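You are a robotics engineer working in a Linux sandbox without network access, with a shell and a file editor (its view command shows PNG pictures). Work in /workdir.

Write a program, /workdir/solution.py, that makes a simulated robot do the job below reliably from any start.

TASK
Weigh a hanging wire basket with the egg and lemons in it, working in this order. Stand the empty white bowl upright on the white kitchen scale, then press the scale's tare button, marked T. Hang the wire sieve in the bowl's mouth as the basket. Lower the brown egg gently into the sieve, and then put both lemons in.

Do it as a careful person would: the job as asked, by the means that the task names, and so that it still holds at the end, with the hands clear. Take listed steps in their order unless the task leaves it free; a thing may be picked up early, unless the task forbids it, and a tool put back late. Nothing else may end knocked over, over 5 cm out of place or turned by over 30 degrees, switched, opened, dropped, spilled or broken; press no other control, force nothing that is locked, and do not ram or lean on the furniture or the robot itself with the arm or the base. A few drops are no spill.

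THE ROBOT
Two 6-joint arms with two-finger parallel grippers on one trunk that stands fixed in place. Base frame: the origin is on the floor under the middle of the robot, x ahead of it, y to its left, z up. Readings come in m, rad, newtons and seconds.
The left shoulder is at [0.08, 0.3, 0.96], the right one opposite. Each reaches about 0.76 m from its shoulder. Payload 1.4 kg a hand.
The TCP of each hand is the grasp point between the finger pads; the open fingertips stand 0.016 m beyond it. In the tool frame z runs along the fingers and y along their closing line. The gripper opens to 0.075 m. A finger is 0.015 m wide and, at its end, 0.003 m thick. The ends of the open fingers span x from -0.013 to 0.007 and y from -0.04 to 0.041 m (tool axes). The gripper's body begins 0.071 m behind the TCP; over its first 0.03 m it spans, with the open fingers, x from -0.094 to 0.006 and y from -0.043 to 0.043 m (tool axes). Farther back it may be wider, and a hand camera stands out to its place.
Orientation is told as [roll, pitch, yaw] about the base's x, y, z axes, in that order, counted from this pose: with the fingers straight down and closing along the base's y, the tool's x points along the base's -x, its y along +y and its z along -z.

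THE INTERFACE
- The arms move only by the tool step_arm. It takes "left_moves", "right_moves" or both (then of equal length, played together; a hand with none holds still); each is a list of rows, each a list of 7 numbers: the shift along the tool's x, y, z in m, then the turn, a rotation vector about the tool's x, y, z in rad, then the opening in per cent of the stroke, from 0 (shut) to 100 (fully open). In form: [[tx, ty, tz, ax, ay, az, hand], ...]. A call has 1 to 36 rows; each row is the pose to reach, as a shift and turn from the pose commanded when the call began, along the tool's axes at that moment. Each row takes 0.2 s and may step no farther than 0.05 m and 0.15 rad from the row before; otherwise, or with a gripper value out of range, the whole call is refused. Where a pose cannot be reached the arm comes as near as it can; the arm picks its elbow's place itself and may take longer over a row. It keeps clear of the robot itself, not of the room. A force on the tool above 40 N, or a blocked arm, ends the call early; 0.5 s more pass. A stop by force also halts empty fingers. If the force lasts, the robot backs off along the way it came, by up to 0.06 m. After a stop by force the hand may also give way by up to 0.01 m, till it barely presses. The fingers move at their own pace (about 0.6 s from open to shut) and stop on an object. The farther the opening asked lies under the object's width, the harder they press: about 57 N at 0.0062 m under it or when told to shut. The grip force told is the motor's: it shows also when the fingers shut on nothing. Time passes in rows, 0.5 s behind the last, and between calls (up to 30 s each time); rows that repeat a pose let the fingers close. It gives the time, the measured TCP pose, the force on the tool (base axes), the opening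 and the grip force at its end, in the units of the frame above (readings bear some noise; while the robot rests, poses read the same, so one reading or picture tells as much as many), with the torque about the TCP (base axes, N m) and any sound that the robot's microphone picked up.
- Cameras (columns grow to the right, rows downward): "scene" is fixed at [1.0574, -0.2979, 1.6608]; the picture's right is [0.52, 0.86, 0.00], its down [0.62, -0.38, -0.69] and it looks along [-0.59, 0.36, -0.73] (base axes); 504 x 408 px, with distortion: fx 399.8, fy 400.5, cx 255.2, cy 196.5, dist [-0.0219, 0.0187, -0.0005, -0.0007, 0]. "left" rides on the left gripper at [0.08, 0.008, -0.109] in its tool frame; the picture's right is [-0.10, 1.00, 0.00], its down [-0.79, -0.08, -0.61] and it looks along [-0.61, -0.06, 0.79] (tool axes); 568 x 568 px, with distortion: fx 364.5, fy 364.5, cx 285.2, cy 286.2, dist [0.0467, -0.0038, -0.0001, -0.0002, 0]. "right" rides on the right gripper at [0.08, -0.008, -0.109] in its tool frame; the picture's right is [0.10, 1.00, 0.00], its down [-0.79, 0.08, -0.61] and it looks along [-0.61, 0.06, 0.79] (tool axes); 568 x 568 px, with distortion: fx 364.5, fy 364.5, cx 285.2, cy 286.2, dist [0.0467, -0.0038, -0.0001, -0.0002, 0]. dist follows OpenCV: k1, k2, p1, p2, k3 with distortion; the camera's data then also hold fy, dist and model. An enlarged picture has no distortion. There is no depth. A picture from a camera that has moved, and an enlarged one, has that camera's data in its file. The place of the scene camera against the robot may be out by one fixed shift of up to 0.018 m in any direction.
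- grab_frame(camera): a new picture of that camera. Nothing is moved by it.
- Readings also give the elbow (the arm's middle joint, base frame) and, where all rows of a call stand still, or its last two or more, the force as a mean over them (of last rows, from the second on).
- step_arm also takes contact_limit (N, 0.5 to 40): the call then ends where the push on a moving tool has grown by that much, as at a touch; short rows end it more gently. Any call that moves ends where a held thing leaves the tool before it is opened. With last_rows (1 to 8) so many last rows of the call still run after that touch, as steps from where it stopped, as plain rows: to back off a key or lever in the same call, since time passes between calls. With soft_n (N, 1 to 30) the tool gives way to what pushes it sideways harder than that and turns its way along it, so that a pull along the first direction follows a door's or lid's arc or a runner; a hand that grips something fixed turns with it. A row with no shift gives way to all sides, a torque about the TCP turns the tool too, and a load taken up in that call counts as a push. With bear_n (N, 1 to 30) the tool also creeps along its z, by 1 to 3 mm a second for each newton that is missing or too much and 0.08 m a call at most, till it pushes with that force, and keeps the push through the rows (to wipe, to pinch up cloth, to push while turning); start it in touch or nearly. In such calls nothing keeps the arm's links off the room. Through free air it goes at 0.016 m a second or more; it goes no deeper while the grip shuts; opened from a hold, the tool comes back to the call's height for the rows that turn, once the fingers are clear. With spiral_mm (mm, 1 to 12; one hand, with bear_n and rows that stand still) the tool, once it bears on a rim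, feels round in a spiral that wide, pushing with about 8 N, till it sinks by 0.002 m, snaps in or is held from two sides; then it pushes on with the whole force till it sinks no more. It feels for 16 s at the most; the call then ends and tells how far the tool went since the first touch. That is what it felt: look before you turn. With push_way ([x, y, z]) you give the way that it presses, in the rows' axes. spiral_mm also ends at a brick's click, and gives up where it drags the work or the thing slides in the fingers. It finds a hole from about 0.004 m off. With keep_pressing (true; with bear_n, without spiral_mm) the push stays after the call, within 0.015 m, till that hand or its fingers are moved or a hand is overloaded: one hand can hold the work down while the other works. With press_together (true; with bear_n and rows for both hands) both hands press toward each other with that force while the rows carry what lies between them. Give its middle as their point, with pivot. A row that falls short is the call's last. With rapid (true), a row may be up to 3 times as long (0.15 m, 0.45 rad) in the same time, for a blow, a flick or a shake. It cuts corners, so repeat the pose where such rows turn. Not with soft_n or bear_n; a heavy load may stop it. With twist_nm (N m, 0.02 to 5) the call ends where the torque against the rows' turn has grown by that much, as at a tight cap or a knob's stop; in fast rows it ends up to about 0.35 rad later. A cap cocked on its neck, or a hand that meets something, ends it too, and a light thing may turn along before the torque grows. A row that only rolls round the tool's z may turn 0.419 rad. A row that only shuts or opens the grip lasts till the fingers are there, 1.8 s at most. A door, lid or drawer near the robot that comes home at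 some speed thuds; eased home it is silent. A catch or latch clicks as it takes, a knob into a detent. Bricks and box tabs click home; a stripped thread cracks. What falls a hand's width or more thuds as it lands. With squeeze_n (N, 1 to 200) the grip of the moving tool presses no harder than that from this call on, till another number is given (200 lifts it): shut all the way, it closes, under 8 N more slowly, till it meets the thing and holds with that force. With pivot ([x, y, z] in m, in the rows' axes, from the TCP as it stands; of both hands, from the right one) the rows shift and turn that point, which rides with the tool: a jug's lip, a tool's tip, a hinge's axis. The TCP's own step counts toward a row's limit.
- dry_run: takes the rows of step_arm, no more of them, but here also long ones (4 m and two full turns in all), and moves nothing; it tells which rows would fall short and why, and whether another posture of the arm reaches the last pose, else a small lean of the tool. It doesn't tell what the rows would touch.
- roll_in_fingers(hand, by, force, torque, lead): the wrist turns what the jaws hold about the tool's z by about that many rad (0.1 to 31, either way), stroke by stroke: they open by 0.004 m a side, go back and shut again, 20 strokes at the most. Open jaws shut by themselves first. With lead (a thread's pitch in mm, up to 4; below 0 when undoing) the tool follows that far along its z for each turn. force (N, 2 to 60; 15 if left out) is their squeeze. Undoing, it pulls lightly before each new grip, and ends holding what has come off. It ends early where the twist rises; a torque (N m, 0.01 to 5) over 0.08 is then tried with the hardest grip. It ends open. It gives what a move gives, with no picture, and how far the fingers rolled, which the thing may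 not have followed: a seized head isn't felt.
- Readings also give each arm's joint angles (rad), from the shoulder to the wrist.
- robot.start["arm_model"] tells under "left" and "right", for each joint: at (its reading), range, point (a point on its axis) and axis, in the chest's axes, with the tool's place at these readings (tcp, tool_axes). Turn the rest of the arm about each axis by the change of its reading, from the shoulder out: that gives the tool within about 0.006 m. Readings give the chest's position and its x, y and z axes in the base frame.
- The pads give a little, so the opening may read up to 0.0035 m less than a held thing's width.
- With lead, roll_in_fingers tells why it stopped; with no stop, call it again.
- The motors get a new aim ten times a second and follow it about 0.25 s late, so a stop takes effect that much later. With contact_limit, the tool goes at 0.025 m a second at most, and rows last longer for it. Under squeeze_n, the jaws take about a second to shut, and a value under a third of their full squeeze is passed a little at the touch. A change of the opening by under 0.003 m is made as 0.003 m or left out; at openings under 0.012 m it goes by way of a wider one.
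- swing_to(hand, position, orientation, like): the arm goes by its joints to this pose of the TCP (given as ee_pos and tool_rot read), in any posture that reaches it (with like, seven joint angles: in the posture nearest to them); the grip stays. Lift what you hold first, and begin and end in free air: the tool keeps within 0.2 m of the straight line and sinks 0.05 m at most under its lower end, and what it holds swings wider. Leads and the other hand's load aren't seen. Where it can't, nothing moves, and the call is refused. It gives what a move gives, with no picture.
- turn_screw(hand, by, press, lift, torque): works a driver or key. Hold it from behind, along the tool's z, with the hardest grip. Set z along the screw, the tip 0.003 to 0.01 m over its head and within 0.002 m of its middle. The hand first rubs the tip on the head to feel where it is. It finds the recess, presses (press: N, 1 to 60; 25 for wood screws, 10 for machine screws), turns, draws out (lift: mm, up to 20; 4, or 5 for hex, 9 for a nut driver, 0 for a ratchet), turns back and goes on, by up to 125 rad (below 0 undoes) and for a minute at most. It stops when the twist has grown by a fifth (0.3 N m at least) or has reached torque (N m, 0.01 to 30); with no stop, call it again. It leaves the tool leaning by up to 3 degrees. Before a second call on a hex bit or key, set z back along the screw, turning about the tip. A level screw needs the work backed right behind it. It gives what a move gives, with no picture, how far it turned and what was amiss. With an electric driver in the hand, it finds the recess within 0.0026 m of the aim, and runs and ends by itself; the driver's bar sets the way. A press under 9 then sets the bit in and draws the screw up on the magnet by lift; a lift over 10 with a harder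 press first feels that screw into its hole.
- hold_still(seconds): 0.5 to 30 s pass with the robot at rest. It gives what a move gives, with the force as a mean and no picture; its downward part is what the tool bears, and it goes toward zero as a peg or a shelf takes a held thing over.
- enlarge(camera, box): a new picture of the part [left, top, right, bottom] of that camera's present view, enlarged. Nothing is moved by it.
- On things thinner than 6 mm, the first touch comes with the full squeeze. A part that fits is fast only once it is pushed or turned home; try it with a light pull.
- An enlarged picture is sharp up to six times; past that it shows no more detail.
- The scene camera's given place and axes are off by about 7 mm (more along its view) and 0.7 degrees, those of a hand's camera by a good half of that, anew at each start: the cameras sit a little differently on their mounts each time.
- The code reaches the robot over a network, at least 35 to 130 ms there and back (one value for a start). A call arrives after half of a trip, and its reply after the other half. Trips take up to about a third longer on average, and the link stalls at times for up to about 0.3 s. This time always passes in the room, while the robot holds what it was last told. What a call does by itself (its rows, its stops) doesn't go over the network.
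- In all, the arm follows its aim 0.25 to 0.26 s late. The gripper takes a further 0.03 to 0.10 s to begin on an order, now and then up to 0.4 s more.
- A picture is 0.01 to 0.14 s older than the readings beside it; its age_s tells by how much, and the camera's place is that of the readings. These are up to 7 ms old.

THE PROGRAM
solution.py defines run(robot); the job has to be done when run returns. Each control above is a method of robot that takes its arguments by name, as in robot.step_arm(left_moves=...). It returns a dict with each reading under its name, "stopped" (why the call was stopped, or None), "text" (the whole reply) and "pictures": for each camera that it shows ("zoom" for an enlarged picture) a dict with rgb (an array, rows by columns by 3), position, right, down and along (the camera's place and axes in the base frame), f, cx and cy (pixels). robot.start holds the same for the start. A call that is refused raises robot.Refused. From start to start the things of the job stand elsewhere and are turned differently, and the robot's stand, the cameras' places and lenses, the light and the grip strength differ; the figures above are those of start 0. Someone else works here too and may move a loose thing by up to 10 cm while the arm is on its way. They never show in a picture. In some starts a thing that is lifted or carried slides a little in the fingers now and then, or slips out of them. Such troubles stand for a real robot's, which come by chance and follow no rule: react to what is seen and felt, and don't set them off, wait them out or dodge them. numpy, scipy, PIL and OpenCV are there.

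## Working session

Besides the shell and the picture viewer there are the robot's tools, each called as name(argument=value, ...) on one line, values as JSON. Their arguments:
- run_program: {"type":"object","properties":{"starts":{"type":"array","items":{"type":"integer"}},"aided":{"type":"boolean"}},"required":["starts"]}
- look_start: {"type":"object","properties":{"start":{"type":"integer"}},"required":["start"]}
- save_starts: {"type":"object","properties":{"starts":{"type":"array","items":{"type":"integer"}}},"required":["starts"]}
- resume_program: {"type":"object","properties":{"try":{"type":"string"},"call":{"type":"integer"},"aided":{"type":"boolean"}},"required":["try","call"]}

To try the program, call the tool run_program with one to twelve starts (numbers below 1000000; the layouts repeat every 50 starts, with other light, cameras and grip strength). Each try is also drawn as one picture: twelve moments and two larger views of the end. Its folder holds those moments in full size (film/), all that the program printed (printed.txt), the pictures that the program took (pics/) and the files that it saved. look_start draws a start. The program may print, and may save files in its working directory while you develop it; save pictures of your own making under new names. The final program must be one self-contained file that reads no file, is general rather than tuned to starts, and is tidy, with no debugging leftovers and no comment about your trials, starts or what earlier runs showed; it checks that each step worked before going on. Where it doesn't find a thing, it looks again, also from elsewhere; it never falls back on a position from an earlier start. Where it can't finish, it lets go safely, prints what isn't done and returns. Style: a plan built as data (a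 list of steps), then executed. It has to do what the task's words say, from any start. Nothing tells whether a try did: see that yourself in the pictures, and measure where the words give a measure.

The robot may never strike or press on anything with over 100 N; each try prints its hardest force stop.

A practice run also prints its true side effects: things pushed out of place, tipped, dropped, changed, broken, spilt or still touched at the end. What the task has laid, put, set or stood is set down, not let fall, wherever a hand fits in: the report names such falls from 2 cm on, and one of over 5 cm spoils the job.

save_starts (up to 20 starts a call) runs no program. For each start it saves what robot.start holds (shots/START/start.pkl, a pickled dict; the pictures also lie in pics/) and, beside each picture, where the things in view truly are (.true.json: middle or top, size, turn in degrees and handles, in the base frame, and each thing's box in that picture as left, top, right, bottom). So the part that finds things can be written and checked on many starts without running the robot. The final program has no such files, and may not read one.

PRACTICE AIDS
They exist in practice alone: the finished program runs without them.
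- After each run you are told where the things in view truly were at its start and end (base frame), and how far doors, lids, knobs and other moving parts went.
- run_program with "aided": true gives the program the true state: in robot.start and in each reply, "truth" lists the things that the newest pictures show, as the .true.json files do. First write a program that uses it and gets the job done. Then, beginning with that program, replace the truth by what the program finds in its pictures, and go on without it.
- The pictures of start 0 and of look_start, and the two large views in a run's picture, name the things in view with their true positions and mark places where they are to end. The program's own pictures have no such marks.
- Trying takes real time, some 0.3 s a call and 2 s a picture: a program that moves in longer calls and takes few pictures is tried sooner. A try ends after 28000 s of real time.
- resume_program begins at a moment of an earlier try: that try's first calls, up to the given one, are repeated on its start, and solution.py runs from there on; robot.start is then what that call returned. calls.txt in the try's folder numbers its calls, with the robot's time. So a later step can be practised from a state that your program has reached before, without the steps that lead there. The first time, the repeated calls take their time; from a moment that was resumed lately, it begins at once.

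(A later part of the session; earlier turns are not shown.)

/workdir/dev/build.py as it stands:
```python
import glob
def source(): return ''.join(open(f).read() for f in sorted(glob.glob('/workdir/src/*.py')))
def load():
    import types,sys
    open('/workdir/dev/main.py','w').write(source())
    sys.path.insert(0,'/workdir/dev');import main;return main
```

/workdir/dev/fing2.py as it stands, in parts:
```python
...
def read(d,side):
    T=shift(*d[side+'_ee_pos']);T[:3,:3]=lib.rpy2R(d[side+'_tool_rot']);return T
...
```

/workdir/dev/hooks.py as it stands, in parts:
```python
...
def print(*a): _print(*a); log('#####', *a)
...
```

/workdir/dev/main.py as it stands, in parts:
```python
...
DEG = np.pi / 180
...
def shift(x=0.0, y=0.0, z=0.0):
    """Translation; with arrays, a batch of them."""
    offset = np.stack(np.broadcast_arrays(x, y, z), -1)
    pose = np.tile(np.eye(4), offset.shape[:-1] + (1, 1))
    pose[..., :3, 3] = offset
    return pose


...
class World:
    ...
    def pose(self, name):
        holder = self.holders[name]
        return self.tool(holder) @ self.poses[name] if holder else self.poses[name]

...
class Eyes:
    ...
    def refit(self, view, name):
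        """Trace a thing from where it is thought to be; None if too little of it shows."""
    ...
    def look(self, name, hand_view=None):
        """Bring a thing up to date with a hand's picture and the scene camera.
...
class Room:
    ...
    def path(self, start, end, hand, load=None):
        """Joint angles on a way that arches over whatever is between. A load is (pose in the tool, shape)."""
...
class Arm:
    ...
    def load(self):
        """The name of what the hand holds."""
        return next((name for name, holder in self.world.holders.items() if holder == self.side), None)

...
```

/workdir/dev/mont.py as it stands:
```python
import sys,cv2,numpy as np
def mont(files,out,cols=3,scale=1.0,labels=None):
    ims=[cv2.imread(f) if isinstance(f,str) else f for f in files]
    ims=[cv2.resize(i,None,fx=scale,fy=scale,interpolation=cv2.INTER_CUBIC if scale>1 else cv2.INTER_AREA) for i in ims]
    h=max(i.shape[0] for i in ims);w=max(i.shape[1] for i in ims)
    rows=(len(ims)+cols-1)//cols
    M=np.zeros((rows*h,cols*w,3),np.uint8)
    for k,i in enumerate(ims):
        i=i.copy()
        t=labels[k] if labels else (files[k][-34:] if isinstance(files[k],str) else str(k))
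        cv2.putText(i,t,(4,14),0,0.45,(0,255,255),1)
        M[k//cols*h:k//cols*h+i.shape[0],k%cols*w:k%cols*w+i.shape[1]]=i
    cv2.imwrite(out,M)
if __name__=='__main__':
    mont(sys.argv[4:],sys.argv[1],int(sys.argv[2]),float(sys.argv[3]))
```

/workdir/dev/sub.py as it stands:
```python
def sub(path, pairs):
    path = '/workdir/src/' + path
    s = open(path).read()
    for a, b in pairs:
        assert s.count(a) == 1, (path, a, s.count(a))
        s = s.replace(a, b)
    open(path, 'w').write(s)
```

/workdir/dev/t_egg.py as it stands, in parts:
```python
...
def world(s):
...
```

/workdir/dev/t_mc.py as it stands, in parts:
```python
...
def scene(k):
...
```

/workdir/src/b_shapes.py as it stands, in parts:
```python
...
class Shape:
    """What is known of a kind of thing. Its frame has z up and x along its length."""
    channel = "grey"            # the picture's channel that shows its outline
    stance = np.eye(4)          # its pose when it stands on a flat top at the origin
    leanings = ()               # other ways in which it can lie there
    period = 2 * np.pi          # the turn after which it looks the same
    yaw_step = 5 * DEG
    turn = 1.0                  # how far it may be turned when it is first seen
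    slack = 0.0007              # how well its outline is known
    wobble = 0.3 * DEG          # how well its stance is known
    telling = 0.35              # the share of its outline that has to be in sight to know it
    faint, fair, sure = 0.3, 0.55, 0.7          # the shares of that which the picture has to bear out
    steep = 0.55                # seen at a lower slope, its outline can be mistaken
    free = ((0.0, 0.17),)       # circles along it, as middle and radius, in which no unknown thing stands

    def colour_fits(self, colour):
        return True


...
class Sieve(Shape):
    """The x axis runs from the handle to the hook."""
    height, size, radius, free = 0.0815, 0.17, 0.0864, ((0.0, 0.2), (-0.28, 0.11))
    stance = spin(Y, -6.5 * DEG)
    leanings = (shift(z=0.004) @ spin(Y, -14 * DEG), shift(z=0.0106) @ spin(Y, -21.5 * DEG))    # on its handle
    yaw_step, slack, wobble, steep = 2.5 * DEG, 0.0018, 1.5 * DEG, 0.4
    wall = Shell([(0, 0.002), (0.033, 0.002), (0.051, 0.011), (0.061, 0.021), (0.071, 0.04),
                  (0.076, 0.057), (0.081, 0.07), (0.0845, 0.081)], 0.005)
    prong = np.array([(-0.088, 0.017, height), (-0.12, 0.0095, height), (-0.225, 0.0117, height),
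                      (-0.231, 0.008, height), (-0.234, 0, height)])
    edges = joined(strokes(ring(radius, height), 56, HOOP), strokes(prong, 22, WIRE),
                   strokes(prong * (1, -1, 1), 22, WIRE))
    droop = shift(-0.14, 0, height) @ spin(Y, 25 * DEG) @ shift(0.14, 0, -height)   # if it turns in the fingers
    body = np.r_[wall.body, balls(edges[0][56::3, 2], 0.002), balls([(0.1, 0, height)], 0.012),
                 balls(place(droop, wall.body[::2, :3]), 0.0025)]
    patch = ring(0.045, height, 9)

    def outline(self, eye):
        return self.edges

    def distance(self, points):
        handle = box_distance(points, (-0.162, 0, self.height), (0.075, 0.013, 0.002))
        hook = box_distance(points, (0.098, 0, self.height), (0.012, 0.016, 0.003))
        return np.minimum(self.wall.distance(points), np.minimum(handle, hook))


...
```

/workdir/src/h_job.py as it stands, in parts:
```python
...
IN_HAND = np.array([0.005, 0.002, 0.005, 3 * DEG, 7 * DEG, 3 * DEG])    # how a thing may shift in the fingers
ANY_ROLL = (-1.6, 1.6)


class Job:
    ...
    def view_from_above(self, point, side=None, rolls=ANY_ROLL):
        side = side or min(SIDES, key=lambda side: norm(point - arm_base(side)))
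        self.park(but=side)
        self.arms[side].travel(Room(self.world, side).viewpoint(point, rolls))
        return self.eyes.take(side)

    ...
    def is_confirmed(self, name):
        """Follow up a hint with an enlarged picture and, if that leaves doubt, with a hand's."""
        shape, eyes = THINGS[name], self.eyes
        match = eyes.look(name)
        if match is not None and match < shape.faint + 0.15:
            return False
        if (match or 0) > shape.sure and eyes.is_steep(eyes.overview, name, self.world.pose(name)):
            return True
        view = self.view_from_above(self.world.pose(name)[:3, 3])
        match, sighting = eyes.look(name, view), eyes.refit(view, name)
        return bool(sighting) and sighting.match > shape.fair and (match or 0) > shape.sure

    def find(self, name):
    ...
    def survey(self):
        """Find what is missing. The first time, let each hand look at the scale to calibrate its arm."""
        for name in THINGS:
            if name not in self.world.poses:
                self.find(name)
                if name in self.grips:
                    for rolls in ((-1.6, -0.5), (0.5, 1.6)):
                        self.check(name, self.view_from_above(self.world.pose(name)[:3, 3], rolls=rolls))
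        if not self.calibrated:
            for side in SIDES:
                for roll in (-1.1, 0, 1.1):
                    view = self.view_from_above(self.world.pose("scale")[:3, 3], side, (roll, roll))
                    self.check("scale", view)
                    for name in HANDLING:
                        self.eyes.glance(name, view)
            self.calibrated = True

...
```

```bash
cd /workdir && ls runs | tail -30 && cat runs/018_start101/log.txt | head -70 && ls dev && cat dev/hooks.py dev/mk.sh
```

```text
014_start51
014_start52
014_start53
014_start54
015_start104
015_start17
015_start19
015_start52
015_start53
015_start56
016_start100
016_start101
016_start103
016_start105
016_start107
016_start109
016_start110
016_start112
016_start113
016_start115
016_start116
016_start118
018_start101
018_start109
018_start17
018_start205
018_start207
018_start209
018_start210
018_start218
[  0   0.0] ##### find the things
[  1   3.1]   travel left to [ 284.8  381.8 1093.4] tilt 37 off [ 0.2 -2.4  1.6] 0.5 clr 11/99 F [2.6 1.2 3.4] w 75.0 g 0.1
[  2   6.2]   travel right to [ 284.8 -381.8 1093.4] tilt 37 off [-2.4 -1.6  0.2] 0.7 clr 23/99 F [ 0.1 -1.1  1.9] w 75.0 g 0.0
[  4   6.2] look scale 0.86 [s4:1.00/0.81/1.0 s4:1.00/0.86/0.7] at [500.4  13.4 900. ] yaw 0 tilt 0.0 err [-9.6  3.4 -0. ]
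[  4   6.2] find scale [] at [500.4  13.4 900. ] yaw 0 tilt 0.0 err [-9.6  3.4 -0. ]
[  6   6.2] look bowl 1.0 [s6:1.00/1.00/0.8] at [522.1 211.5 900. ] yaw -0 tilt 0.1 err [-7.9  1.5  0. ]
[  6   6.2] find bowl [] at [522.1 211.5 900. ] yaw -0 tilt 0.1 err [-7.9  1.5  0. ]
[  9   6.2] look sieve 0.58 [s8:1.00/0.56/1.0 s8:1.00/0.58/1.1 s9:1.00/0.59/1.6 s9:1.00/0.58/1.2 s9:1.00/0.09/2.3 s9:1.00/0.09/2.6 s9:1.00/0.41/1.7 s9:1.00/0.31/0.8 s9:1.00/0.08/4.1 s9:1.00/0.49/3.5 s9:1.00/0.60/3.1 s9:1.00/0.16/4.1 s9:1.00/0.45/3.6 s9:1.00/0.28/3.8 s9:0.93/0.47/6.3 s9:1.00/0.10/7.6 s9:1.00/0.00/2.6 s9:1.00/0.59/7.6 s9:0.94/0.29/7.3 s9:1.00/0.26/6.1] at [ 607.3 -192.8  900.1] yaw -91 tilt 5.4 err [58.5 64.5  2.5]
[ 10  34.6]   travel right to [ 521.1 -174.6 1081.3] tilt 25 off [0.3 1.6 7. ] 1.0 clr 51/99 F [-7.  -1.8 -4.8] w 75.0 g 0.1
[ 11  34.6] look sieve 1.0 [r11:0.59/0.75/1.5 r11:0.58/0.79/2.0] at [ 604.3 -196.8  899.9] yaw -91 tilt 4.6 err [54.7 59.8  3.3]
[ 11  34.6] find sieve [] at [ 604.3 -196.8  899.9] yaw -91 tilt 4.6 err [54.7 59.8  3.3]
[ 12  38.2]   travel right to [ 284.8 -381.8 1093.4] tilt 37 off [-0.8  2.1 -0.3] 1.1 clr 53/99 F [1.4 0.9 1.5] w 75.0 g 0.1
[ 14  38.2] look egg 0.81 [s14:1.00/0.81/0.3] at [ 361.3 -144.1  921. ] yaw 76 tilt 0.1 err [-8.7 -4.1  1. ]
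[ 14  38.2] find egg [] at [ 361.3 -144.1  921. ] yaw 76 tilt 0.1 err [-8.7 -4.1  1. ]
[ 16  38.2] look first lemon 1.0 [s16:1.00/1.00/0.6] at [377.5 254.3 928.4] yaw -115 tilt 0.6 err [-12.5  -3.7  -0.6]
[ 16  38.2] find first lemon [] at [377.5 254.3 928.4] yaw -115 tilt 0.6 err [-12.5  -3.7  -0.6]
[ 18  38.2] look second lemon 0.94 [s18:1.00/0.94/0.6] at [338.9 171.4 928.5] yaw 5 tilt 0.5 err [-11.1  -4.6   0.5]
[ 18  38.2] find second lemon [] at [338.9 171.4 928.5] yaw 5 tilt 0.5 err [-11.1  -4.6   0.5]
[ 19  44.0]   travel left to [ 402.2   31.9 1080. ] tilt 24 off [3.4 4.7 1.8] 0.7 clr 94/99 F [ 1.  -1.3  0.7] w 75.0 g 0.1
[ 21  44.0] look scale 0.71 [l20:0.92/0.47/1.5 l20:0.93/0.39/2.1 s21:0.82/0.71/1.2] at [498.2   5.6 899.9] yaw 0 tilt 0.1 err [-11.8  -4.4  -0.1]
[ 22  47.8]   travel left to [ 410.4   68.2 1067.4] tilt 24 off [-2.   0.  -0.1] 0.5 clr 94/99 F [-4.5  2.9 -3. ] w 75.0 g 0.1
[ 23  47.8] look scale 1.0 [l23:0.97/1.00/1.2] at [501.4   3.2 899.9] yaw 0 tilt 0.1 err [-8.6 -6.8 -0.1]
[ 24  51.4]   travel left to [ 440.2   82.6 1080.2] tilt 24 off [ 2.5 -0.3 -4.4] 0.6 clr 94/99 F [ 7.  -4.4  6.4] w 75.0 g 0.1
[ 25  51.4] look scale 1.0 [l25:0.94/0.99/0.7] at [501.1   2.8 899.8] yaw 0 tilt 0.2 err [-8.9 -7.2 -0.2]
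[ 26  56.6]   travel left to [ 284.8  381.8 1093.4] tilt 37 off [0.2 0.3 1.9] 0.8 clr 94/99 F [ 1.4 -0.2  3.1] w 75.0 g 0.1
[ 27  61.5]   travel right to [ 441.4  -76.9 1080. ] tilt 24 off [-1.5 -1.   0.5] 0.8 clr 62/99 F [-5.4 -4.1 -5.4] w 75.0 g 0.1
[ 28  61.5] look scale 1.0 [r28:0.95/0.33/1.5 r28:0.95/0.96/3.2] at [505.8  11.  899.8] yaw 0 tilt 0.3 err [-4.2  1.  -0.2]
[ 29  65.2]   travel right to [ 414.3  -50.5 1066.9] tilt 25 off [-1.1  0.9 -0.2] 1.0 clr 94/99 F [-6.  -5.5 -6.3] w 75.0 g 0.1
[ 30  65.2] look scale 1.0 [r30:0.95/1.00/0.9] at [506.8  12.5 900.1] yaw 0 tilt 0.2 err [-3.2  2.5  0.1]
[ 31  68.8]   travel right to [ 407.3  -18.6 1080.6] tilt 25 off [ 2.   1.7 -6.8] 1.0 clr 94/99 F [-5.6 -3.9 -5.1] w 75.0 g 0.1
[ 32  68.8] look scale 1.0 [r32:0.95/1.00/1.3] at [507.5  12.9 900.1] yaw 0 tilt 0.2 err [-2.5  2.9  0.1]
[ 32  68.8] ##### stand the bowl on the scale
[ 33  72.8]   travel right to [ 284.8 -381.8 1093.4] tilt 37 off [-5.4 -0.4 -0.5] 1.5 clr 53/99 F [2.4 0.7 4.8] w 75.0 g 0.2
[ 35  72.8] look bowl 1.0 [s35:1.00/1.00/0.6] at [527.3 212.4 900. ] yaw 0 tilt 0.1 err [-2.7  2.4  0. ]
[ 37  72.8] look sieve 0.76 [s36:1.00/0.61/0.9 s37:1.00/0.65/1.7 s37:1.00/0.76/138.2 s37:1.00/0.09/112.3 s37:1.00/0.36/11.9 s37:1.00/0.36/87.9 s37:1.00/0.00/4.6 s37:1.00/0.55/7.5 s37:1.00/0.00/9.7 s37:1.00/0.61/134.1 s37:1.00/0.19/182.3 s37:1.00/0.37/16.1 s37:1.00/0.12/116.6 s37:0.89/0.34/11.2 s37:1.00/0.00/13.7 s37:1.00/0.08/55.1 s37:1.00/0.58/120.4 s37:1.00/0.30/16.3 s37:0.93/0.28/81.4] at [ 615.  -183.7  899.9] yaw 2 tilt 3.4 err [-0.5  3.6  4.7]
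[ 37  72.8] plan grasp bowl left 3.9 tilt 27
[ 37  72.8] plan grasp bowl right 10.9 tilt 60
[ 38  86.7]   fingers left 44 F [ 0.   0.  -0.2] w 44.0 g 0.1 moved [-0.2  0.3 -0.3]
[ 39  90.7]   travel left to [ 437.7  215.5 1086.6] tilt 27 off [-0.1  1.6  2.1] 0.8 clr 94/99 F [-4.1  1.5 -5.9] w 44.0 g 0.0
[ 40  90.7] look bowl 1.0 [l40:0.73/1.00/0.5] at [527.4 211.8 900.1] yaw 0 tilt 0.1 err [-2.6  1.8  0.1]
[ 40  90.7] plan grasp bowl left 3.9 tilt 27
[ 41  96.0]   slide left by [  10.2  -13.  -103.4] 1deg -> off [-0.2  0.9  1.3] 0.7 F [1.  0.5 1. ] w 44.0 g 0.1
[ 42  96.0] look bowl 1.0 [l42:0.60/0.97/0.5] at [527.2 211.6 900.1] yaw 0 tilt 0.1 err [-2.8  1.6  0.1]
[ 43  97.5]   slide left by [  6.8  -7.8 -21.5] 1deg -> off [-0.7 -1.4  4.6] 0.6 F [-0.5  0.   2. ] w 44.0 g 0.0
[ 44  98.5]   slide left by [  4.6  -2.3 -15.3] 1deg -> off [-0.   0.  -0.2] 0.4 F [-0.5  0.5  3.2] w 44.0 g 0.0
[ 46  98.5] look bowl 0.96 [s46:0.78/0.96/0.9 l45:0.67/0.50/1.3 l45:0.63/0.58/2.3] at [527.2 211.6 900.1] yaw 0 tilt 0.1 err [-2.8  1.6  0.1]
[ 47 101.8]   fingers left 0 F [-1.8  0.3  0.2] w 11.2 g 46.4 moved [-0.3  1.  -1.7]
[ 48 103.2]   slide left by [ 0.  0. 30.] 0deg -> off [-13.8   2.3 -17.9] 4.2 F [-4.7  0.3 -6.4] w 11.2 g 46.4
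[ 49 104.4]   slide left by [13.8 -2.3 17.9] 4deg -> off [-3.6 -0.8 -6.2] 1.9 F [ 0.7 -0.4 -3.8] w 11.2 g 46.5
[ 51 104.4] look bowl 1.0 [s51:0.75/1.00/0.6 l50:0.70/0.62/0.6 l50:0.70/0.62/1.0 l50:0.67/0.68/2.1 l50:0.68/0.63/2.8] at [522.3 209.5 919.5] yaw -0 tilt 2.9 err [-4.7  4.5 -0.5] held [25. 54. 65.] [ -94.2 -119.7    3.5]
[ 51 104.4] plan delivery bowl 0.0 tilt 28 rel [18.   0.1 18. ]
[ 52 112.7]   travel left to [456.   20.5 991.7] tilt 28 off [1.4 5.6 3.7] 1.8 clr 68/36 F [-6.8  5.6 -7.7] w 11.2 g 45.9
[ 54 112.7] look bowl 0.86 [s54:0.82/0.86/0.8 l53:0.70/0.60/0.6 l53:0.67/0.62/2.4 l53:0.68/0.66/3.0] at [527.3  17.8 941.9] yaw -21 tilt 1.2 err [-2.7  3.8 -1.1] held [25.9 54.7 62.1] [ -94.3 -120.5    2.8]
[ 55 112.7] look scale 0.76 [l53:0.50/0.62/1.2 l53:0.51/0.65/1.2 s55:0.70/0.76/0.8] at [508.2  11.8 900. ] yaw -0 tilt 0.1 err [-1.8  1.8  0. ]
[ 55 112.7] plan delivery bowl 0.0 tilt 27 rel [18. -0. 18.]
[ 56 116.5]   slide left by [-1.3 -5.6 -3.8] 1deg -> off [-0.2  1.6  0.6] 0.5 F [-6.3  5.8 -6.5] w 11.2 g 46.2
[ 57 117.5]   slide left by [  0.2  -1.6 -14.6] 0deg -> off [ 1.6 -0.9  2.7] 0.2 F [ 1.5 -1.9 -1.3] w 11.2 g 46.4
[ 59 117.5] look bowl 0.9 [s59:0.80/0.90/0.6 l58:0.70/0.64/0.4 l58:0.68/0.56/0.5 l58:0.67/0.85/0.9] at [528.4  10.6 927.3] yaw -22 tilt 0.2 err [-2.6  2.6  0.3] held [25.3 54.3 61.3] [ -93.4 -120.5    2.4]
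[ 60 119.0]   slide left by [-2.1  1.  -8.2] 1deg -> off [ 3.3 -2.1  0.1] 0.6 F [ 6.5 -3.6  1.5] w 11.4 g 46.5
[ 61 119.8]   slide left by [-3.3  2.1 -0.1] 1deg -> off [ 3.1 -2.1  0.1] 0.6 F [ 5.3 -4.   1. ] w 11.4 g 47.0
[ 62 120.8]   slide left by [ -6.4   3.8 -12.4] 3deg -> off [ 5.7 -3.6 11.4] 2.5 F [-0.9  0.2 -1.4] w 11.4 g 46.4
[ 63 122.9]   fingers left 30 F [ 0.6 -0.6 -0.1] w 30.2 g 0.0 moved [0.1 0.  0.1]
[ 64 124.9]   slide left by [-13.1  25.2  52.8] 0deg -> off [-0.1 -2.  -4.5] 0.2 F [-1.5 -0.1 -3.4] w 30.2 g 0.1
[ 65 126.2]   slide left by [ 0.   0.  61.2] 2deg -> off [-1.5  2.6  8.9] 1.0 F [-9.5  5.4 -8.9] w 30.2 g 0.0
[ 66 128.2]   fingers left 75 F [-1.9  0.9 -1.5] w 75.0 g 0.0 moved [ 0.7 -0.4 -1.1]
[ 67 134.6]   travel left to [ 452.    30.  1091.2] tilt 26 off [-1.6 -1.8 -1.3] 1.1 clr 77/99 F [-2.6  1.1 -2.7] w 75.0 g 0.0
[ 69 134.6] look bowl 0.98 [s69:1.00/0.77/1.2 l68:1.00/0.98/0.6 l68:1.00/1.00/1.3] at [531.8   7.9 919.7] yaw -21 tilt 0.3 err [-1.2  1.9  1.7]
[ 69 134.6] release bow d3,0 c29
[ 69 134.6] ##### press the tare button
[ 70 138.6]   travel left to [ 284.8  381.8 1093.4] tilt 37 off [-2.9  0.7  1.9] 1.1 clr 94/99 F [ 1.2 -0.5  2.5] w 75.0 g 0.1
V.pkl
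__pycache__
build.py
col.py
dg.py
events.py
fault_hook.py
faults.py
fing.py
fing2.py
fit0.py
fit1.py
geo0.py
geo1.py
geo2.py
geo3.py
hooks.py
lg.sh
lib.py
main.py
mk.sh
mkset.py
mont.py
shots.py
sub.py
t_all.py
t_bench.py
t_chan.py
t_disp.py
t_egg.py
t_find.py
t_held.py
t_look.py
t_mc.py
t_mc2.py
t_moved.py
t_par.py
t_path.py
t_plan.py
t_plan2.py
t_rank.py
t_rank2.py
t_refit.py
t_replay.py
t_rest.py
t_rim.py
t_scan.py
t_scan2.py
t_side.py
t_sv.py
t_z.py
tt.py


# ================================================================ dev hooks
import copy, pickle, sys, time, traceback
sys.path.insert(0, '/workdir/dev')
np.set_printoptions(suppress=True, linewidth=200, precision=1)
LOG = open('log.txt', 'w', buffering=1)
STATE = dict(truth={}, t=0, calls=0, shots=[], reply=None)
_print = print
def log(*a): _print(f"[{STATE['calls']:3d} {STATE['t']:5.1f}]", *a, file=LOG)
def print(*a): _print(*a); log('#####', *a)
def true_of(things):
    T = {}; lem = []
    for t in things:
        n = t['name']
        if n == 'cereal bowl': T['bowl'] = np.array(t['centre']) - (0, 0, .034)
        if n == 'kitchen scale pan': T['scale'] = np.array(t['top']) - (.018, 0, .018)
        if n == 'sieve': T['sieve'] = np.array(t['centre'])
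        if n == 'egg': T['egg'] = np.array(t['centre'])
        if n == 'lemon': lem.append(np.array(t['centre']))
    T['lemons'] = lem
    return T
def err(world, name):
    T = STATE['truth']
    if name not in world.poses: return 'unknown'
    P = world.pose(name); p = P[:3, 3]
    if name == 'sieve': p = (P @ shift(-.0625, 0, .0545))[:3, 3]
    t = min(T['lemons'], key=lambda l: norm(l - p)) if 'lemon' in name and T.get('lemons') else T.get(name)
    return f"at {P[:3,3]*1e3} yaw {np.degrees(yaw_of(P)):.0f} tilt {np.degrees(tilt_of(P)):.1f}" + ('' if t is None else f' err {(p-t)*1e3}')
class Spy:
    def __init__(s, r): s.r = r; s.start = r.start; s.Refused = r.Refused
    def __getattr__(s, k):
        f = getattr(s.r, k)
        def g(**kw):
            rep = f(**kw); STATE['calls'] += 1; STATE['t'] = rep.get('t', STATE['t'])
            if rep.get('truth'): STATE['truth'] = true_of(rep['truth']); STATE['raw'] = rep['truth']
            odd = [(a, rep[a]) for a in rep if a not in ('stopped', 'text', 't', 'pictures', 'truth') and not a.startswith(('left_', 'right_', 'chest')) and 'allow a turn' not in a and 'times; it has' not in a and a != 'taken']
            if odd or rep.get('stopped'): log('   !!', rep.get('stopped'), odd)
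            if k == 'step_arm': STATE['reply'] = rep
            return rep
        return g
def wrap(cls, name):
    def deco(h):
        f = getattr(cls, name); setattr(cls, name, lambda *a, **k: h(f, *a, **k))
    return deco
def force(side):
    r = STATE['reply']; return f"F {np.array(r[side+'_contact_force'])} w {r[side+'_grip_width']*1e3:.1f} g {r[side+'_finger_force']}"
@wrap(Arm, 'slide')
def _(f, s, goal, *a, **k):
    d = gap(goal, s.tool); r = f(s, goal, *a, **k); m = gap(s.tool, goal)
    log(f'  slide {s.side} by {d[:3]*1e3} {np.degrees(norm(d[3:])):.0f}deg -> off {m[:3]*1e3} {np.degrees(norm(m[3:])):.1f}', force(s.side)); return r
@wrap(Arm, 'travel')
def _(f, s, goal):
    f(s, goal); m = gap(s.tool, goal)
    log(f'  travel {s.side} to {goal[:3,3]*1e3} tilt {180-np.degrees(tilt_of(goal)):.0f} off {m[:3]*1e3} {np.degrees(norm(m[3:])):.1f}', STATE['path'], force(s.side))
@wrap(Arm, 'set_fingers')
def _(f, s, o, *a, **k):
    t = s.tool; r = f(s, o, *a, **k); log(f'  fingers {s.side} {o*1e3:.0f}', force(s.side), 'moved', gap(s.tool, t)[:3]*1e3); return r
@wrap(Eyes, 'view')
def _(f, s, source, picture):
    known = source in s.whites; v = f(s, source, picture)
    if known and picture is not s.overview.picture:
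        v.number = STATE['calls']
        STATE['shots'].append(dict(call=STATE['calls'], source=source, picture=picture, whites=dict(s.whites), world=copy.deepcopy(s.world.__dict__), truth=STATE.get('raw'), fits=[]))
    return v
@wrap(Eyes, 'fit')
def _(f, s, view, name, *a):
    g = f(s, view, name, *a)
    for sh in STATE['shots'][::-1]:
        if sh['call'] == view.number: sh['fits'].append(dict(name=name, relative=g.relative, shown=g.shown, match=g.match)); break
    STATE.setdefault('fits', []).append(f"{view.source[0]}{view.number}:{g.shown:.2f}/{g.match:.2f}" + (f"/{s.world.surprise(g, name):.1f}" if name in s.world.poses else ''))
    return g
def fits():
    o = []
    for x in STATE.pop('fits', []):
        if x not in o: o.append(x)
    return ' '.join(o)
@wrap(Eyes, 'look')
def _(f, s, name, *a, **k):
    fits(); r = f(s, name, *a, **k); w = s.world
    held = f' held {w.poses[name][:3,3]*1e3} {np.degrees(Rotation.from_matrix(w.poses[name][:3,:3]).as_rotvec())}' if w.holders.get(name) else ''
    log(f'look {name} {r and round(r, 2)} [{fits()}]', err(w, name) + held); return r
@wrap(Room, 'path')
def _(f, s, start, end, hand, load=None):
    q = f(s, start, end, hand, load); T = tool_at(s.side, q)[8:-8]
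    c = s.clearance(T, hand).min(); l = s.clearance(T @ load[0], load[1].body).min() if load else 1
    STATE['path'] = f'clr {c*1e3:.0f}/{min(l,.099)*1e3:.0f}'; return q
@wrap(Job, 'find')
def _(f, s, name, *a, **k):
    fits()
    try: return f(s, name, *a, **k)
    finally: log(f'find {name} [{fits()}]', err(s.world, name))
@wrap(Handling, 'plan_grasp')
def _(f, s, room, name, *a, **k):
    r = f(s, room, name, *a, **k); log(f'plan grasp {name} {room.side} {r[1]:.1f} tilt {180-np.degrees(tilt_of(r[0])):.0f}'); return r
@wrap(Handling, 'plan_delivery')
def _(f, s, room, name, held, *a, **k):
    r = f(s, room, name, held, *a, **k)
    log(f'plan delivery {name} {r.price:.1f} tilt {180-np.degrees(tilt_of(r[1])):.0f} rel', ((r[1] @ held) - room.poses[s.support])[:3, 3] * 1e3)
    return r
@wrap(Job, 'let_go')
def _(f, s, arm, over):
    name = arm.load; w = s.world; before = w.pose(name); room = Room(w, arm.side)
    c = room.clearance(arm.tool, hand_body(HANDLING[name].released(name)))
    STATE['released'] = (name, before, c); f(s, arm, over)
@wrap(Job, 'inspect')
def _(f, s, arm, name):
    f(s, arm, name); n, before, c = STATE['released']; d = (s.world.pose(name) - before)[:3, 3] * 1e3
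    log(f"release {name[:3]} d{np.hypot(*d[:2]):.0f},{d[2]:.0f} c{c*1e3:.0f}")
@wrap(Eyes, 'digits')
def _(f, s, v):
    r = f(s, v); log('digits', r); return r
@wrap(Job, '__init__')
def _(f, s, r): STATE['job'] = s; f(s, r)
_run = run
def run(robot):
    if robot.start.get('truth'): STATE['truth'] = true_of(robot.start['truth'])
    try: _run(Spy(robot))
    except Exception: log(traceback.format_exc()); _print(traceback.format_exc()[-600:])
    try:
        e = STATE['job'].eyes; v = e.close_up('scale', .16)
        if v: cv2.imwrite('end.png', np.uint8(v.picture['rgb'])[..., ::-1])
    except Exception: pass
    pickle.dump(STATE['shots'], open('shots.pkl', 'wb'))
#!/bin/bash
cd /workdir; cat src/*.py > dev/main.py
if [ "$1" = final ]; then cp dev/main.py solution.py; else cat dev/main.py dev/hooks.py dev/fault_hook.py > solution.py; fi
python3 -m py_compile solution.py && wc -l solution.py
```

```bash
cd /workdir/dev && cat shots.py t_find.py lib.py && python3 shots.py 018_start101 3 1 8 9 11
```

```text
import build;M=build.load()
from main import *
import pickle,lib,glob,sys
from mont import mont
np.set_printoptions(suppress=True,linewidth=170,precision=1)
def load(run):
    p=sorted(glob.glob(f'/workdir/runs/{run}*/shots.pkl'))[-1];return pickle.load(open(p,'rb'))
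def setup(sh):
    W=World.__new__(World);W.__dict__.update(pickle.loads(pickle.dumps(sh['world'])))
    E=Eyes.__new__(Eyes);E.world=W;E.whites=dict(sh['whites']);E.known_to_scene=set();E.robot=None
    E.overview=View('scene',dict(sh['picture'],f=1),np.ones(3))
    return W,E,E.view(sh['source'],sh['picture'])
def drawn(sh,mask=True):
    W,E,v=setup(sh);im=lib.bgr(v.picture['rgb'])
    if mask:
        cs,_=cv2.findContours(v.hidden,cv2.RETR_LIST,cv2.CHAIN_APPROX_NONE);cv2.drawContours(im,cs,-1,(255,128,0),1)
    seen={}
    for f in sh['fits']:seen[(f['name'],tuple((f['relative'][:3,3]*200).round()))]=f
    for f in seen.values():
        s=THINGS[f['name']];lib.draw(im,v.pixels(place(f['relative'],s.outline(inverse(f['relative'])[:3,3])[0][:,2])),(0,255,0) if f['match']>.6 else (0,0,255),1)
    return im,f"{sh['source'][0]}{sh['call']} "+' '.join(f"{f['name'][:3]} {f['shown']:.2f}/{f['match']:.2f}" for f in list(seen.values())[:3])
if __name__=='__main__':
    S={s['call']:s for s in load(sys.argv[1])};cols=int(sys.argv[2]);sc=float(sys.argv[3])
    o=[drawn(S[int(c)]) for c in sys.argv[4:]]
    mont([a for a,b in o],'/workdir/view/a.png',cols,sc,[b for a,b in o])
"search in the start pictures without any zoom: best true and best false candidate"
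import build;M=build.load()
from main import *
import pickle,json,glob,tt,sys,time
from multiprocessing import Pool
class R: pass
def one(s):
    d=pickle.load(open(f'/workdir/shots/{s}/start.pkl','rb'))
    T=tt.true_poses(json.load(open(glob.glob(f'/workdir/shots/{s}/pics/*scene.true.json')[0]))['things'])
    r=R();r.start=d;W=World(d);E=Eyes(r,W);v=E.view('scene',d['pictures']['scene']);out=f'{s:2d}'
    for n in ['scale','bowl','sieve','egg','first lemon']:
        sh=THINGS[n];g=shift(*WORK_MIDDLE,COUNTER)@sh.stance;sp=spread_of(0.1,sh.slack,sh.wobble,sh.turn)
        cov=E.play(v,np.maximum(sp,spread_of(0,.012,2*DEG,0)));tr=[];fa=[]
        for k,p in enumerate(scan(v,W.camera(v),sh,g,WORK_SPAN,6)):
            f=E.fit(v,n,p,cov,.005)
            ok=any(norm((p-T[m])[:2,3])<.035 and (sh.period<4 or sh is BOWL or abs((yaw_of(p)-yaw_of(T[m])+np.pi)%(2*np.pi)-np.pi)<.3) for m in T if THINGS[m] is sh)
            if f.shown>.4:(tr if ok else fa).append((f.match,k))
        out+=f" | {n[-5:]} "+','.join(f'{m:.2f}#{k}' for m,k in tr[:2]).ljust(6)+f' x{max(fa,default=(0,0))[0]:.2f}'
    return out
if __name__=='__main__':
    print('\n'.join(Pool(2).map(one,range(20))))
import numpy as np, cv2, json, pickle
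from scipy.spatial.transform import Rotation as Rot
R0=np.diag([-1.,1.,-1.])
def rv(v): return Rot.from_rotvec(np.asarray(v,float)).as_matrix()
def logR(R): return Rot.from_matrix(R).as_rotvec()
def rpy2R(a): return Rot.from_euler('xyz',a).as_matrix()@R0
def R2rpy(R): return Rot.from_matrix(R@R0.T).as_euler('xyz')
def toolR(head,tilt,roll):
    "head: azimuth of lean, tilt: lean from the vertical, roll about fingers (deg)"
    h,t,r=np.radians([head,tilt,roll])
    return rv([0,0,h])@rv([0,-t,0])@rv([0,0,r])@R0
J=[0,1,3,4,5,6]
class Kin:
    def __init__(s,start,side):
        m=start['arm_model'][side]
        s.q0=np.array(m['at'])[J]; s.lim=np.array(m['range'])[J]
        c=np.array(start['chest position'])
        s.pt=np.array(m['point'])[J]+c; s.ax=np.array(m['axis'])[J]; s.ax/=np.linalg.norm(s.ax,axis=1)[:,None]
        s.p0=np.array(m['tcp'])+c
        u,_,vt=np.linalg.svd(np.array(m['tool_axes']).T); s.R0=u@vt
    def fk(s,q,full=False):
        R=np.eye(3);t=np.zeros(3);P=[];A=[]
        for i in range(6):
            P.append(R@s.pt[i]+t);A.append(R@s.ax[i])
            Ri=cv2.Rodrigues(s.ax[i]*(q[i]-s.q0[i]))[0]
            t=t+R@(s.pt[i]-Ri@s.pt[i]);R=R@Ri
        p=R@s.p0+t;R=R@s.R0
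        return (p,R,np.array(P),np.array(A)) if full else (p,R)
    def ik(s,p,R,q=None,n=60):
        q=s.q0.copy() if q is None else np.array(q,float)
        for _ in range(n):
            pp,RR,P,A=s.fk(q,True)
            e=np.r_[p-pp,0.3*cv2.Rodrigues(R@RR.T)[0].ravel()]
            if np.linalg.norm(e)<1e-4: break
            Jm=np.r_[np.cross(A,pp-P).T,0.3*A.T]
            dq=Jm.T@np.linalg.solve(Jm@Jm.T+1e-4*np.eye(6),e)
            dq*=min(1,0.4/np.abs(dq).max())
            q=np.clip(q+dq,s.lim[:,0],s.lim[:,1])
        return q,np.linalg.norm(e)
def show(r,keys=None):
    print(r['text'])
class Arm:
    def __init__(s,robot,side):
        s.r=robot;s.side=side;s.last=robot.start
        s.p=np.array(robot.start[side+'_ee_pos']);s.R=rpy2R(robot.start[side+'_tool_rot']);s.g=100
        s.kin=Kin(robot.start,side)
    def rows(s,p,R,g,step=0.04,rstep=0.13,hold=0):
        d=s.R.T@(p-s.p);w=logR(s.R.T@R)
        n=max(1,int(np.ceil(max(np.linalg.norm(d)/step,np.linalg.norm(w)/rstep))))
        rows=[[*map(float,d*k/n),*map(float,w*k/n),float(g)] for k in range(1,n+1)]
        return rows+[rows[-1]]*hold
    def go(s,p=None,R=None,g=None,step=0.04,hold=0,**kw):
        p=s.p if p is None else np.array(p,float);R=s.R if R is None else R;g=s.g if g is None else g
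        s.last=s.r.step_arm(**{s.side+'_moves':s.rows(p,R,g,step,hold=hold)},**kw)
        s.p,s.R,s.g=p,R,g
        return s.last
    def meas(s,r=None):
        r=r or s.last
        return np.array(r[s.side+'_ee_pos']),rpy2R(r[s.side+'_tool_rot'])
    def rep(s,tag=''):
        p,R=s.meas();r=s.last
        print(tag,s.side,'t',r['t'],'cmd',s.p.round(4),'err mm',((p-s.p)*1000).round(1),'rot',np.degrees(logR(R@s.R.T)).round(1),'F',r[s.side+'_contact_force'],'w',r[s.side+'_grip_width'],r[s.side+'_finger_force'],r['stopped'],'q',r[s.side+'_joint angles'])
def proj(pic,P):
    P=np.atleast_2d(P)-pic['position']
    c=P@np.array([pic['right'],pic['down'],pic['along']]).T
    x,y=c[:,0]/c[:,2],c[:,1]/c[:,2]
    d=pic.get('dist')
    if d is not None:
        k1,k2,p1,p2,k3=d;r2=x*x+y*y;g=1+k1*r2+k2*r2*r2+k3*r2**3
        x,y=x*g+2*p1*x*y+p2*(r2+2*x*x),y*g+p1*(r2+2*y*y)+2*p2*x*y
    return np.c_[pic['f']*x+pic['cx'],pic.get('fy',pic['f'])*y+pic['cy']]

def aik(side,p,R):
    "analytic ik, batched; returns q (N,6), stretch margin (m), joint margin (rad)"
    p=np.atleast_2d(p);R=R.reshape(-1,3,3);sg=1 if side=='left' else -1
    W=p-R@np.array([0.0433,0,0.1666])-np.array([0.06,0.3*sg,0.96])
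    psi=np.arctan2(W[:,1],W[:,0]);u=np.c_[np.cos(psi),np.sin(psi),0*psi];n=np.c_[-u[:,1],u[:,0],0*psi]
    t=R[:,:,2];f3=np.arctan2((t*u).sum(1),t[:,2])%(2*np.pi);lean=np.arcsin((t*n).sum(1))
    r=np.hypot(W[:,0],W[:,1])-0.02-0.074*np.sin(f3);z=W[:,2]-0.074*np.cos(f3)
    L1,L2=0.264,0.2522;d=np.hypot(r,z)
    el=np.arccos(np.clip((d*d-L1*L1-L2*L2)/(2*L1*L2),-1,1))
    f1=np.arctan2(r,z)-np.arctan2(L2*np.sin(el),L1+L2*np.cos(el))
    a6=-np.cos(f3)[:,None]*u+np.sin(f3)[:,None]*np.array([0,0,1.])
    roll=np.arctan2((a6*R[:,:,1]).sum(1),-(a6*R[:,:,0]).sum(1))
    q=np.c_[-sg*psi,f1,el+0.2403,f3-f1-el-0.2403,np.pi/2+sg*lean,sg*-roll]
    lim=np.array([[-2.58309,3.01942],[-1.53589,2.05949],[0.03491,3.05433],[-1.53589,1.53589],[0.03491,3.10669],[-2.05949,2.05949]])
    return q,L1+L2-d,np.minimum(q-lim[:,0],lim[:,1]-q).min(1)

def campic(side,p,R):
    sg=1 if side=='left' else -1
    return dict(position=p+R@[0.08,0.008*sg,-0.109],right=R@[-0.1*sg,1,0],down=R@[-0.79,-0.08*sg,-0.61],along=R@[-0.61,-0.06*sg,0.79],f=364.5,cx=285,cy=286)
def path_ok(side,p0,Ra,p1,Rb):
    w=logR(Ra.T@Rb);ts=np.linspace(0,1,12)
    q,m,j=aik(side,p0+ts[:,None]*(p1-p0),np.array([Ra@rv(w*t) for t in ts]))
    return m[1:].min()>0.01 and j[1:].min()>0.03

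def warp(pic,x0,x1,y0,y1,z,res):
    "top-down: rows = x increasing downward?, cols = y"
    xs=np.arange(x0,x1,res);ys=np.arange(y0,y1,res)
    X,Y=np.meshgrid(xs,ys,indexing='ij')
    uv=proj(pic,np.c_[X.ravel(),Y.ravel(),np.full(X.size,z)]).astype(np.float32)
    return cv2.remap(np.asarray(pic['rgb'],np.uint8),uv[:,0].reshape(X.shape),uv[:,1].reshape(X.shape),cv2.INTER_CUBIC)
def bgr(a): return np.ascontiguousarray(np.asarray(a,np.uint8)[...,::-1])
def draw(im,uv,col=(0,0,255),r=1):
    for u,v in uv:
        if np.isfinite(u) and abs(u)<1e4 and abs(v)<1e4: cv2.circle(im,(int(round(u*16)),int(round(v*16))),int(r*16),col,-1,cv2.LINE_AA,4)

def go_joint(a,p,R):
    q0=aik(a.side,a.p,a.R)[0][0];q1=aik(a.side,p,R)[0][0]
    n=int(np.abs(q1-q0).sum()/0.11)+2
    poses=[a.kin.fk(q0+(q1-q0)*k/n) for k in range(1,n)]+[(p,R)]
    for i in range(0,n,16):
        ch=poses[i:i+16]
        a.last=a.r.step_arm(**{a.side+'_moves':[[*map(float,a.R.T@(pp-a.p)),*map(float,logR(a.R.T@RR)),a.g] for pp,RR in ch]})
        a.p,a.R=ch[-1]
```

View /workdir/view/a.png

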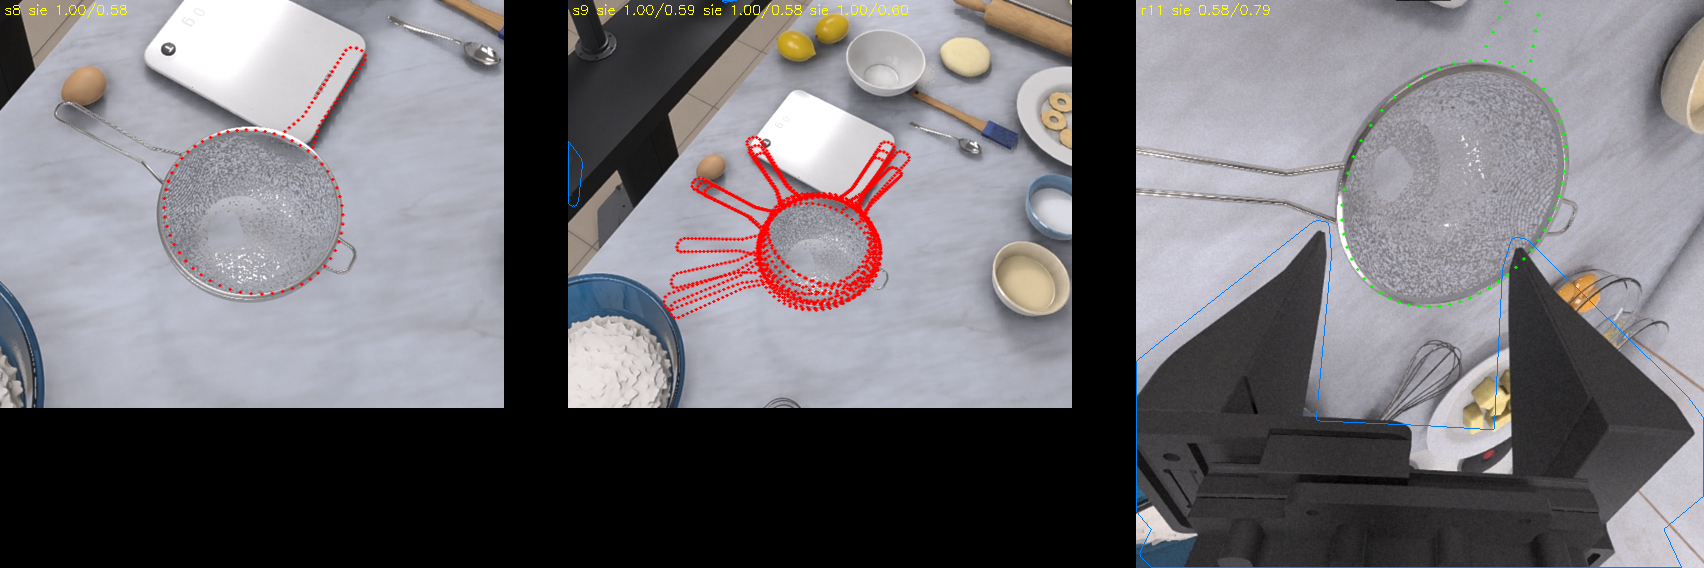

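```bash
cd /workdir && cat > /tmp/e.py <<'EOF'
exec(open('/workdir/dev/sub.py').read())
sub('b_shapes.py', [
("""    telling = 0.35              # the share of its outline that has to be in sight to know it
""", """    middle = np.eye(4)          # where to look in order to see all of it
    telling, whole = 0.35, 0.0  # the shares of its outline that have to be in sight to know it, and its turn
"""),
("""    yaw_step, slack, wobble, steep = 2.5 * DEG, 0.0018, 1.5 * DEG, 0.4
""", """    yaw_step, slack, wobble, steep = 2.5 * DEG, 0.0018, 1.5 * DEG, 0.4
    middle, whole = shift(-0.07, 0, 0.04), 0.75
"""),
])
sub('h_job.py', [
("""        view = self.view_from_above(self.world.pose(name)[:3, 3])
        match, sighting = eyes.look(name, view), eyes.refit(view, name)
        return bool(sighting) and sighting.match > shape.fair and (match or 0) > shape.sure
""", """        for rolls in (ANY_ROLL, *SIDE_ROLLS):
            view = self.view_from_above((self.world.pose(name) @ shape.middle)[:3, 3], rolls=rolls)
            match, sighting = eyes.look(name, view), eyes.refit(view, name)
            if not sighting or sighting.match < shape.fair or (match or 0) < shape.sure:
                break
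            if sighting.shown > shape.whole:
                return True
        return False
"""),
("""ANY_ROLL = (-1.6, 1.6)
""", """ANY_ROLL, SIDE_ROLLS = (-1.6, 1.6), ((-1.6, -0.5), (0.5, 1.6))         # of a hand that looks down
"""),
("""for rolls in ((-1.6, -0.5), (0.5, 1.6)):""", """for rolls in SIDE_ROLLS:"""),
])
EOF
python3 /tmp/e.py && python3 dev/faults.py && dev/mk.sh
cd dev; cat > /tmp/slope.py <<'EOF'
import sys; sys.path.insert(0,'/workdir/dev')
import pickle,json,glob,numpy as np
for s in list(range(200,220))+list(range(250,270)):
    d=pickle.load(open(f'/workdir/shots/{s}/start.pkl','rb'))
    T=json.load(open(glob.glob(f'/workdir/shots/{s}/pics/*scene.true.json')[0]))['things']
    e=np.array(d['pictures']['scene']['position']); o=''
    for t in T:
        if t['name'] in('sieve','cereal bowl','kitchen scale pan'):
            p=np.array(t.get('centre',t.get('top')))
            o+=f" {t['name'][:7]} {(e[2]-p[2])/np.hypot(*(e-p)[:2]):.2f}"
    print(s,e.round(2),o,[n for n in ('sieve','cereal bowl','kitchen scale pan','egg','lemon') if n not in [t['name'] for t in T]], sum(t['name']=='lemon' for t in T))
EOF
python3 /tmp/slope.py
```

```text
{}
1841 solution.py
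200 [ 0.16 -0.52  1.66]  cereal  0.86 kitchen 1.10 sieve 1.30 [] 2
201 [ 0.85 -0.54  1.73]  cereal  0.97 kitchen 1.26 sieve 1.68 [] 2
202 [0.74 0.65 1.69]  cereal  1.48 kitchen 1.09 sieve 0.83 [] 2
203 [0.51 0.74 1.51]  cereal  1.06 kitchen 0.80 sieve 0.60 [] 2
204 [ 0.7  -0.63  1.74]  cereal  1.08 kitchen 1.51 sieve 2.33 [] 2
205 [0.6  0.7  1.64]  cereal  1.28 kitchen 0.98 sieve 0.74 [] 2
206 [ 0.95 -0.47  1.66]  cereal  0.97 kitchen 1.30 sieve 1.70 [] 2
207 [ 0.37 -0.56  1.71]  cereal  0.95 kitchen 1.26 sieve 1.63 [] 2
208 [0.63 0.58 1.74]  cereal  1.88 kitchen 1.31 sieve 0.96 [] 2
209 [0.2  0.7  1.53]  cereal  0.82 kitchen 0.68 sieve 0.54 [] 2
210 [-0.01 -0.57  1.7 ]  cereal  0.85 kitchen 1.04 sieve 1.17 [] 2
211 [ 0.93 -0.54  1.66]  cereal  0.89 kitchen 1.14 sieve 1.45 [] 2
212 [ 0.66 -1.03  1.69]  cereal  0.61 kitchen 0.75 sieve 0.89 [] 2
213 [1.01 0.42 1.63]  cereal  1.22 kitchen 1.02 sieve 0.81 [] 2
214 [0.96 0.17 1.79]  cereal  2.23 kitchen 1.98 sieve 1.53 [] 2
215 [0.8  0.48 1.72]  cereal  1.81 kitchen 1.30 sieve 0.97 [] 2
216 [ 1.03 -0.37  1.66]  cereal  0.99 kitchen 1.35 sieve 1.71 [] 2
217 [0.96 0.64 1.62]  cereal  1.17 kitchen 0.98 sieve 0.76 [] 2
218 [ 0.25 -0.43  1.77]  cereal  1.12 kitchen 1.47 sieve 1.77 [] 2
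219 [ 0.63 -0.58  1.73]  cereal  1.10 kitchen 1.51 sieve 2.32 [] 2
250 [ 0.84 -0.38  1.77]  cereal  1.30 kitchen 1.82 sieve 2.71 [] 2
251 [ 0.88 -0.48  1.75]  cereal  1.06 kitchen 1.39 sieve 1.84 [] 2
252 [0.06 0.56 1.7 ]  cereal  1.17 kitchen 0.99 sieve 0.78 [] 2
253 [1.02 0.41 1.66]  cereal  1.67 kitchen 1.34 sieve 1.02 [] 2
254 [1.09 0.25 1.71]  cereal  1.61 kitchen 1.38 sieve 1.10 [] 2
255 [ 0.82 -0.54  1.72]  cereal  1.09 kitchen 1.49 sieve 2.23 [] 2
256 [0.96 0.42 1.69]  cereal  1.50 kitchen 1.30 sieve 1.00 [] 2
257 [ 0.43 -0.48  1.79]  cereal  1.19 kitchen 1.64 sieve 2.31 [] 2
258 [ 1.07 -0.25  1.69]  cereal  1.18 kitchen 1.44 sieve 1.58 [] 2
259 [0.18 0.79 1.98]  cereal  1.30 kitchen 1.08 sieve 0.88 [] 2
260 [ 0.39 -0.74  1.7 ]  cereal  0.84 kitchen 1.09 sieve 1.43 [] 2
261 [ 0.89 -0.29  1.82]  cereal  1.54 kitchen 2.05 sieve 2.55 [] 2
262 [ 0.68 -0.72  1.53]  cereal  0.64 kitchen 0.83 sieve 1.10 [] 2
263 [ 0.33 -0.61  1.85]  cereal  1.22 kitchen 1.67 sieve 2.31 [] 2
264 [0.96 0.25 1.76]  cereal  2.11 kitchen 1.75 sieve 1.34 [] 2
265 [ 0.97 -0.52  1.64]  cereal  0.95 kitchen 1.24 sieve 1.58 [] 2
266 [0.94 0.62 1.53]  cereal  1.16 kitchen 0.90 sieve 0.68 [] 2
267 [ 0.96 -0.44  1.7 ]  cereal  1.07 kitchen 1.41 sieve 1.92 [] 2
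268 [ 0.81 -0.63  1.59]  cereal  0.76 kitchen 1.01 sieve 1.37 [] 2
269 [0.6  0.56 1.79]  cereal  2.04 kitchen 1.45 sieve 1.05 [] 2
```

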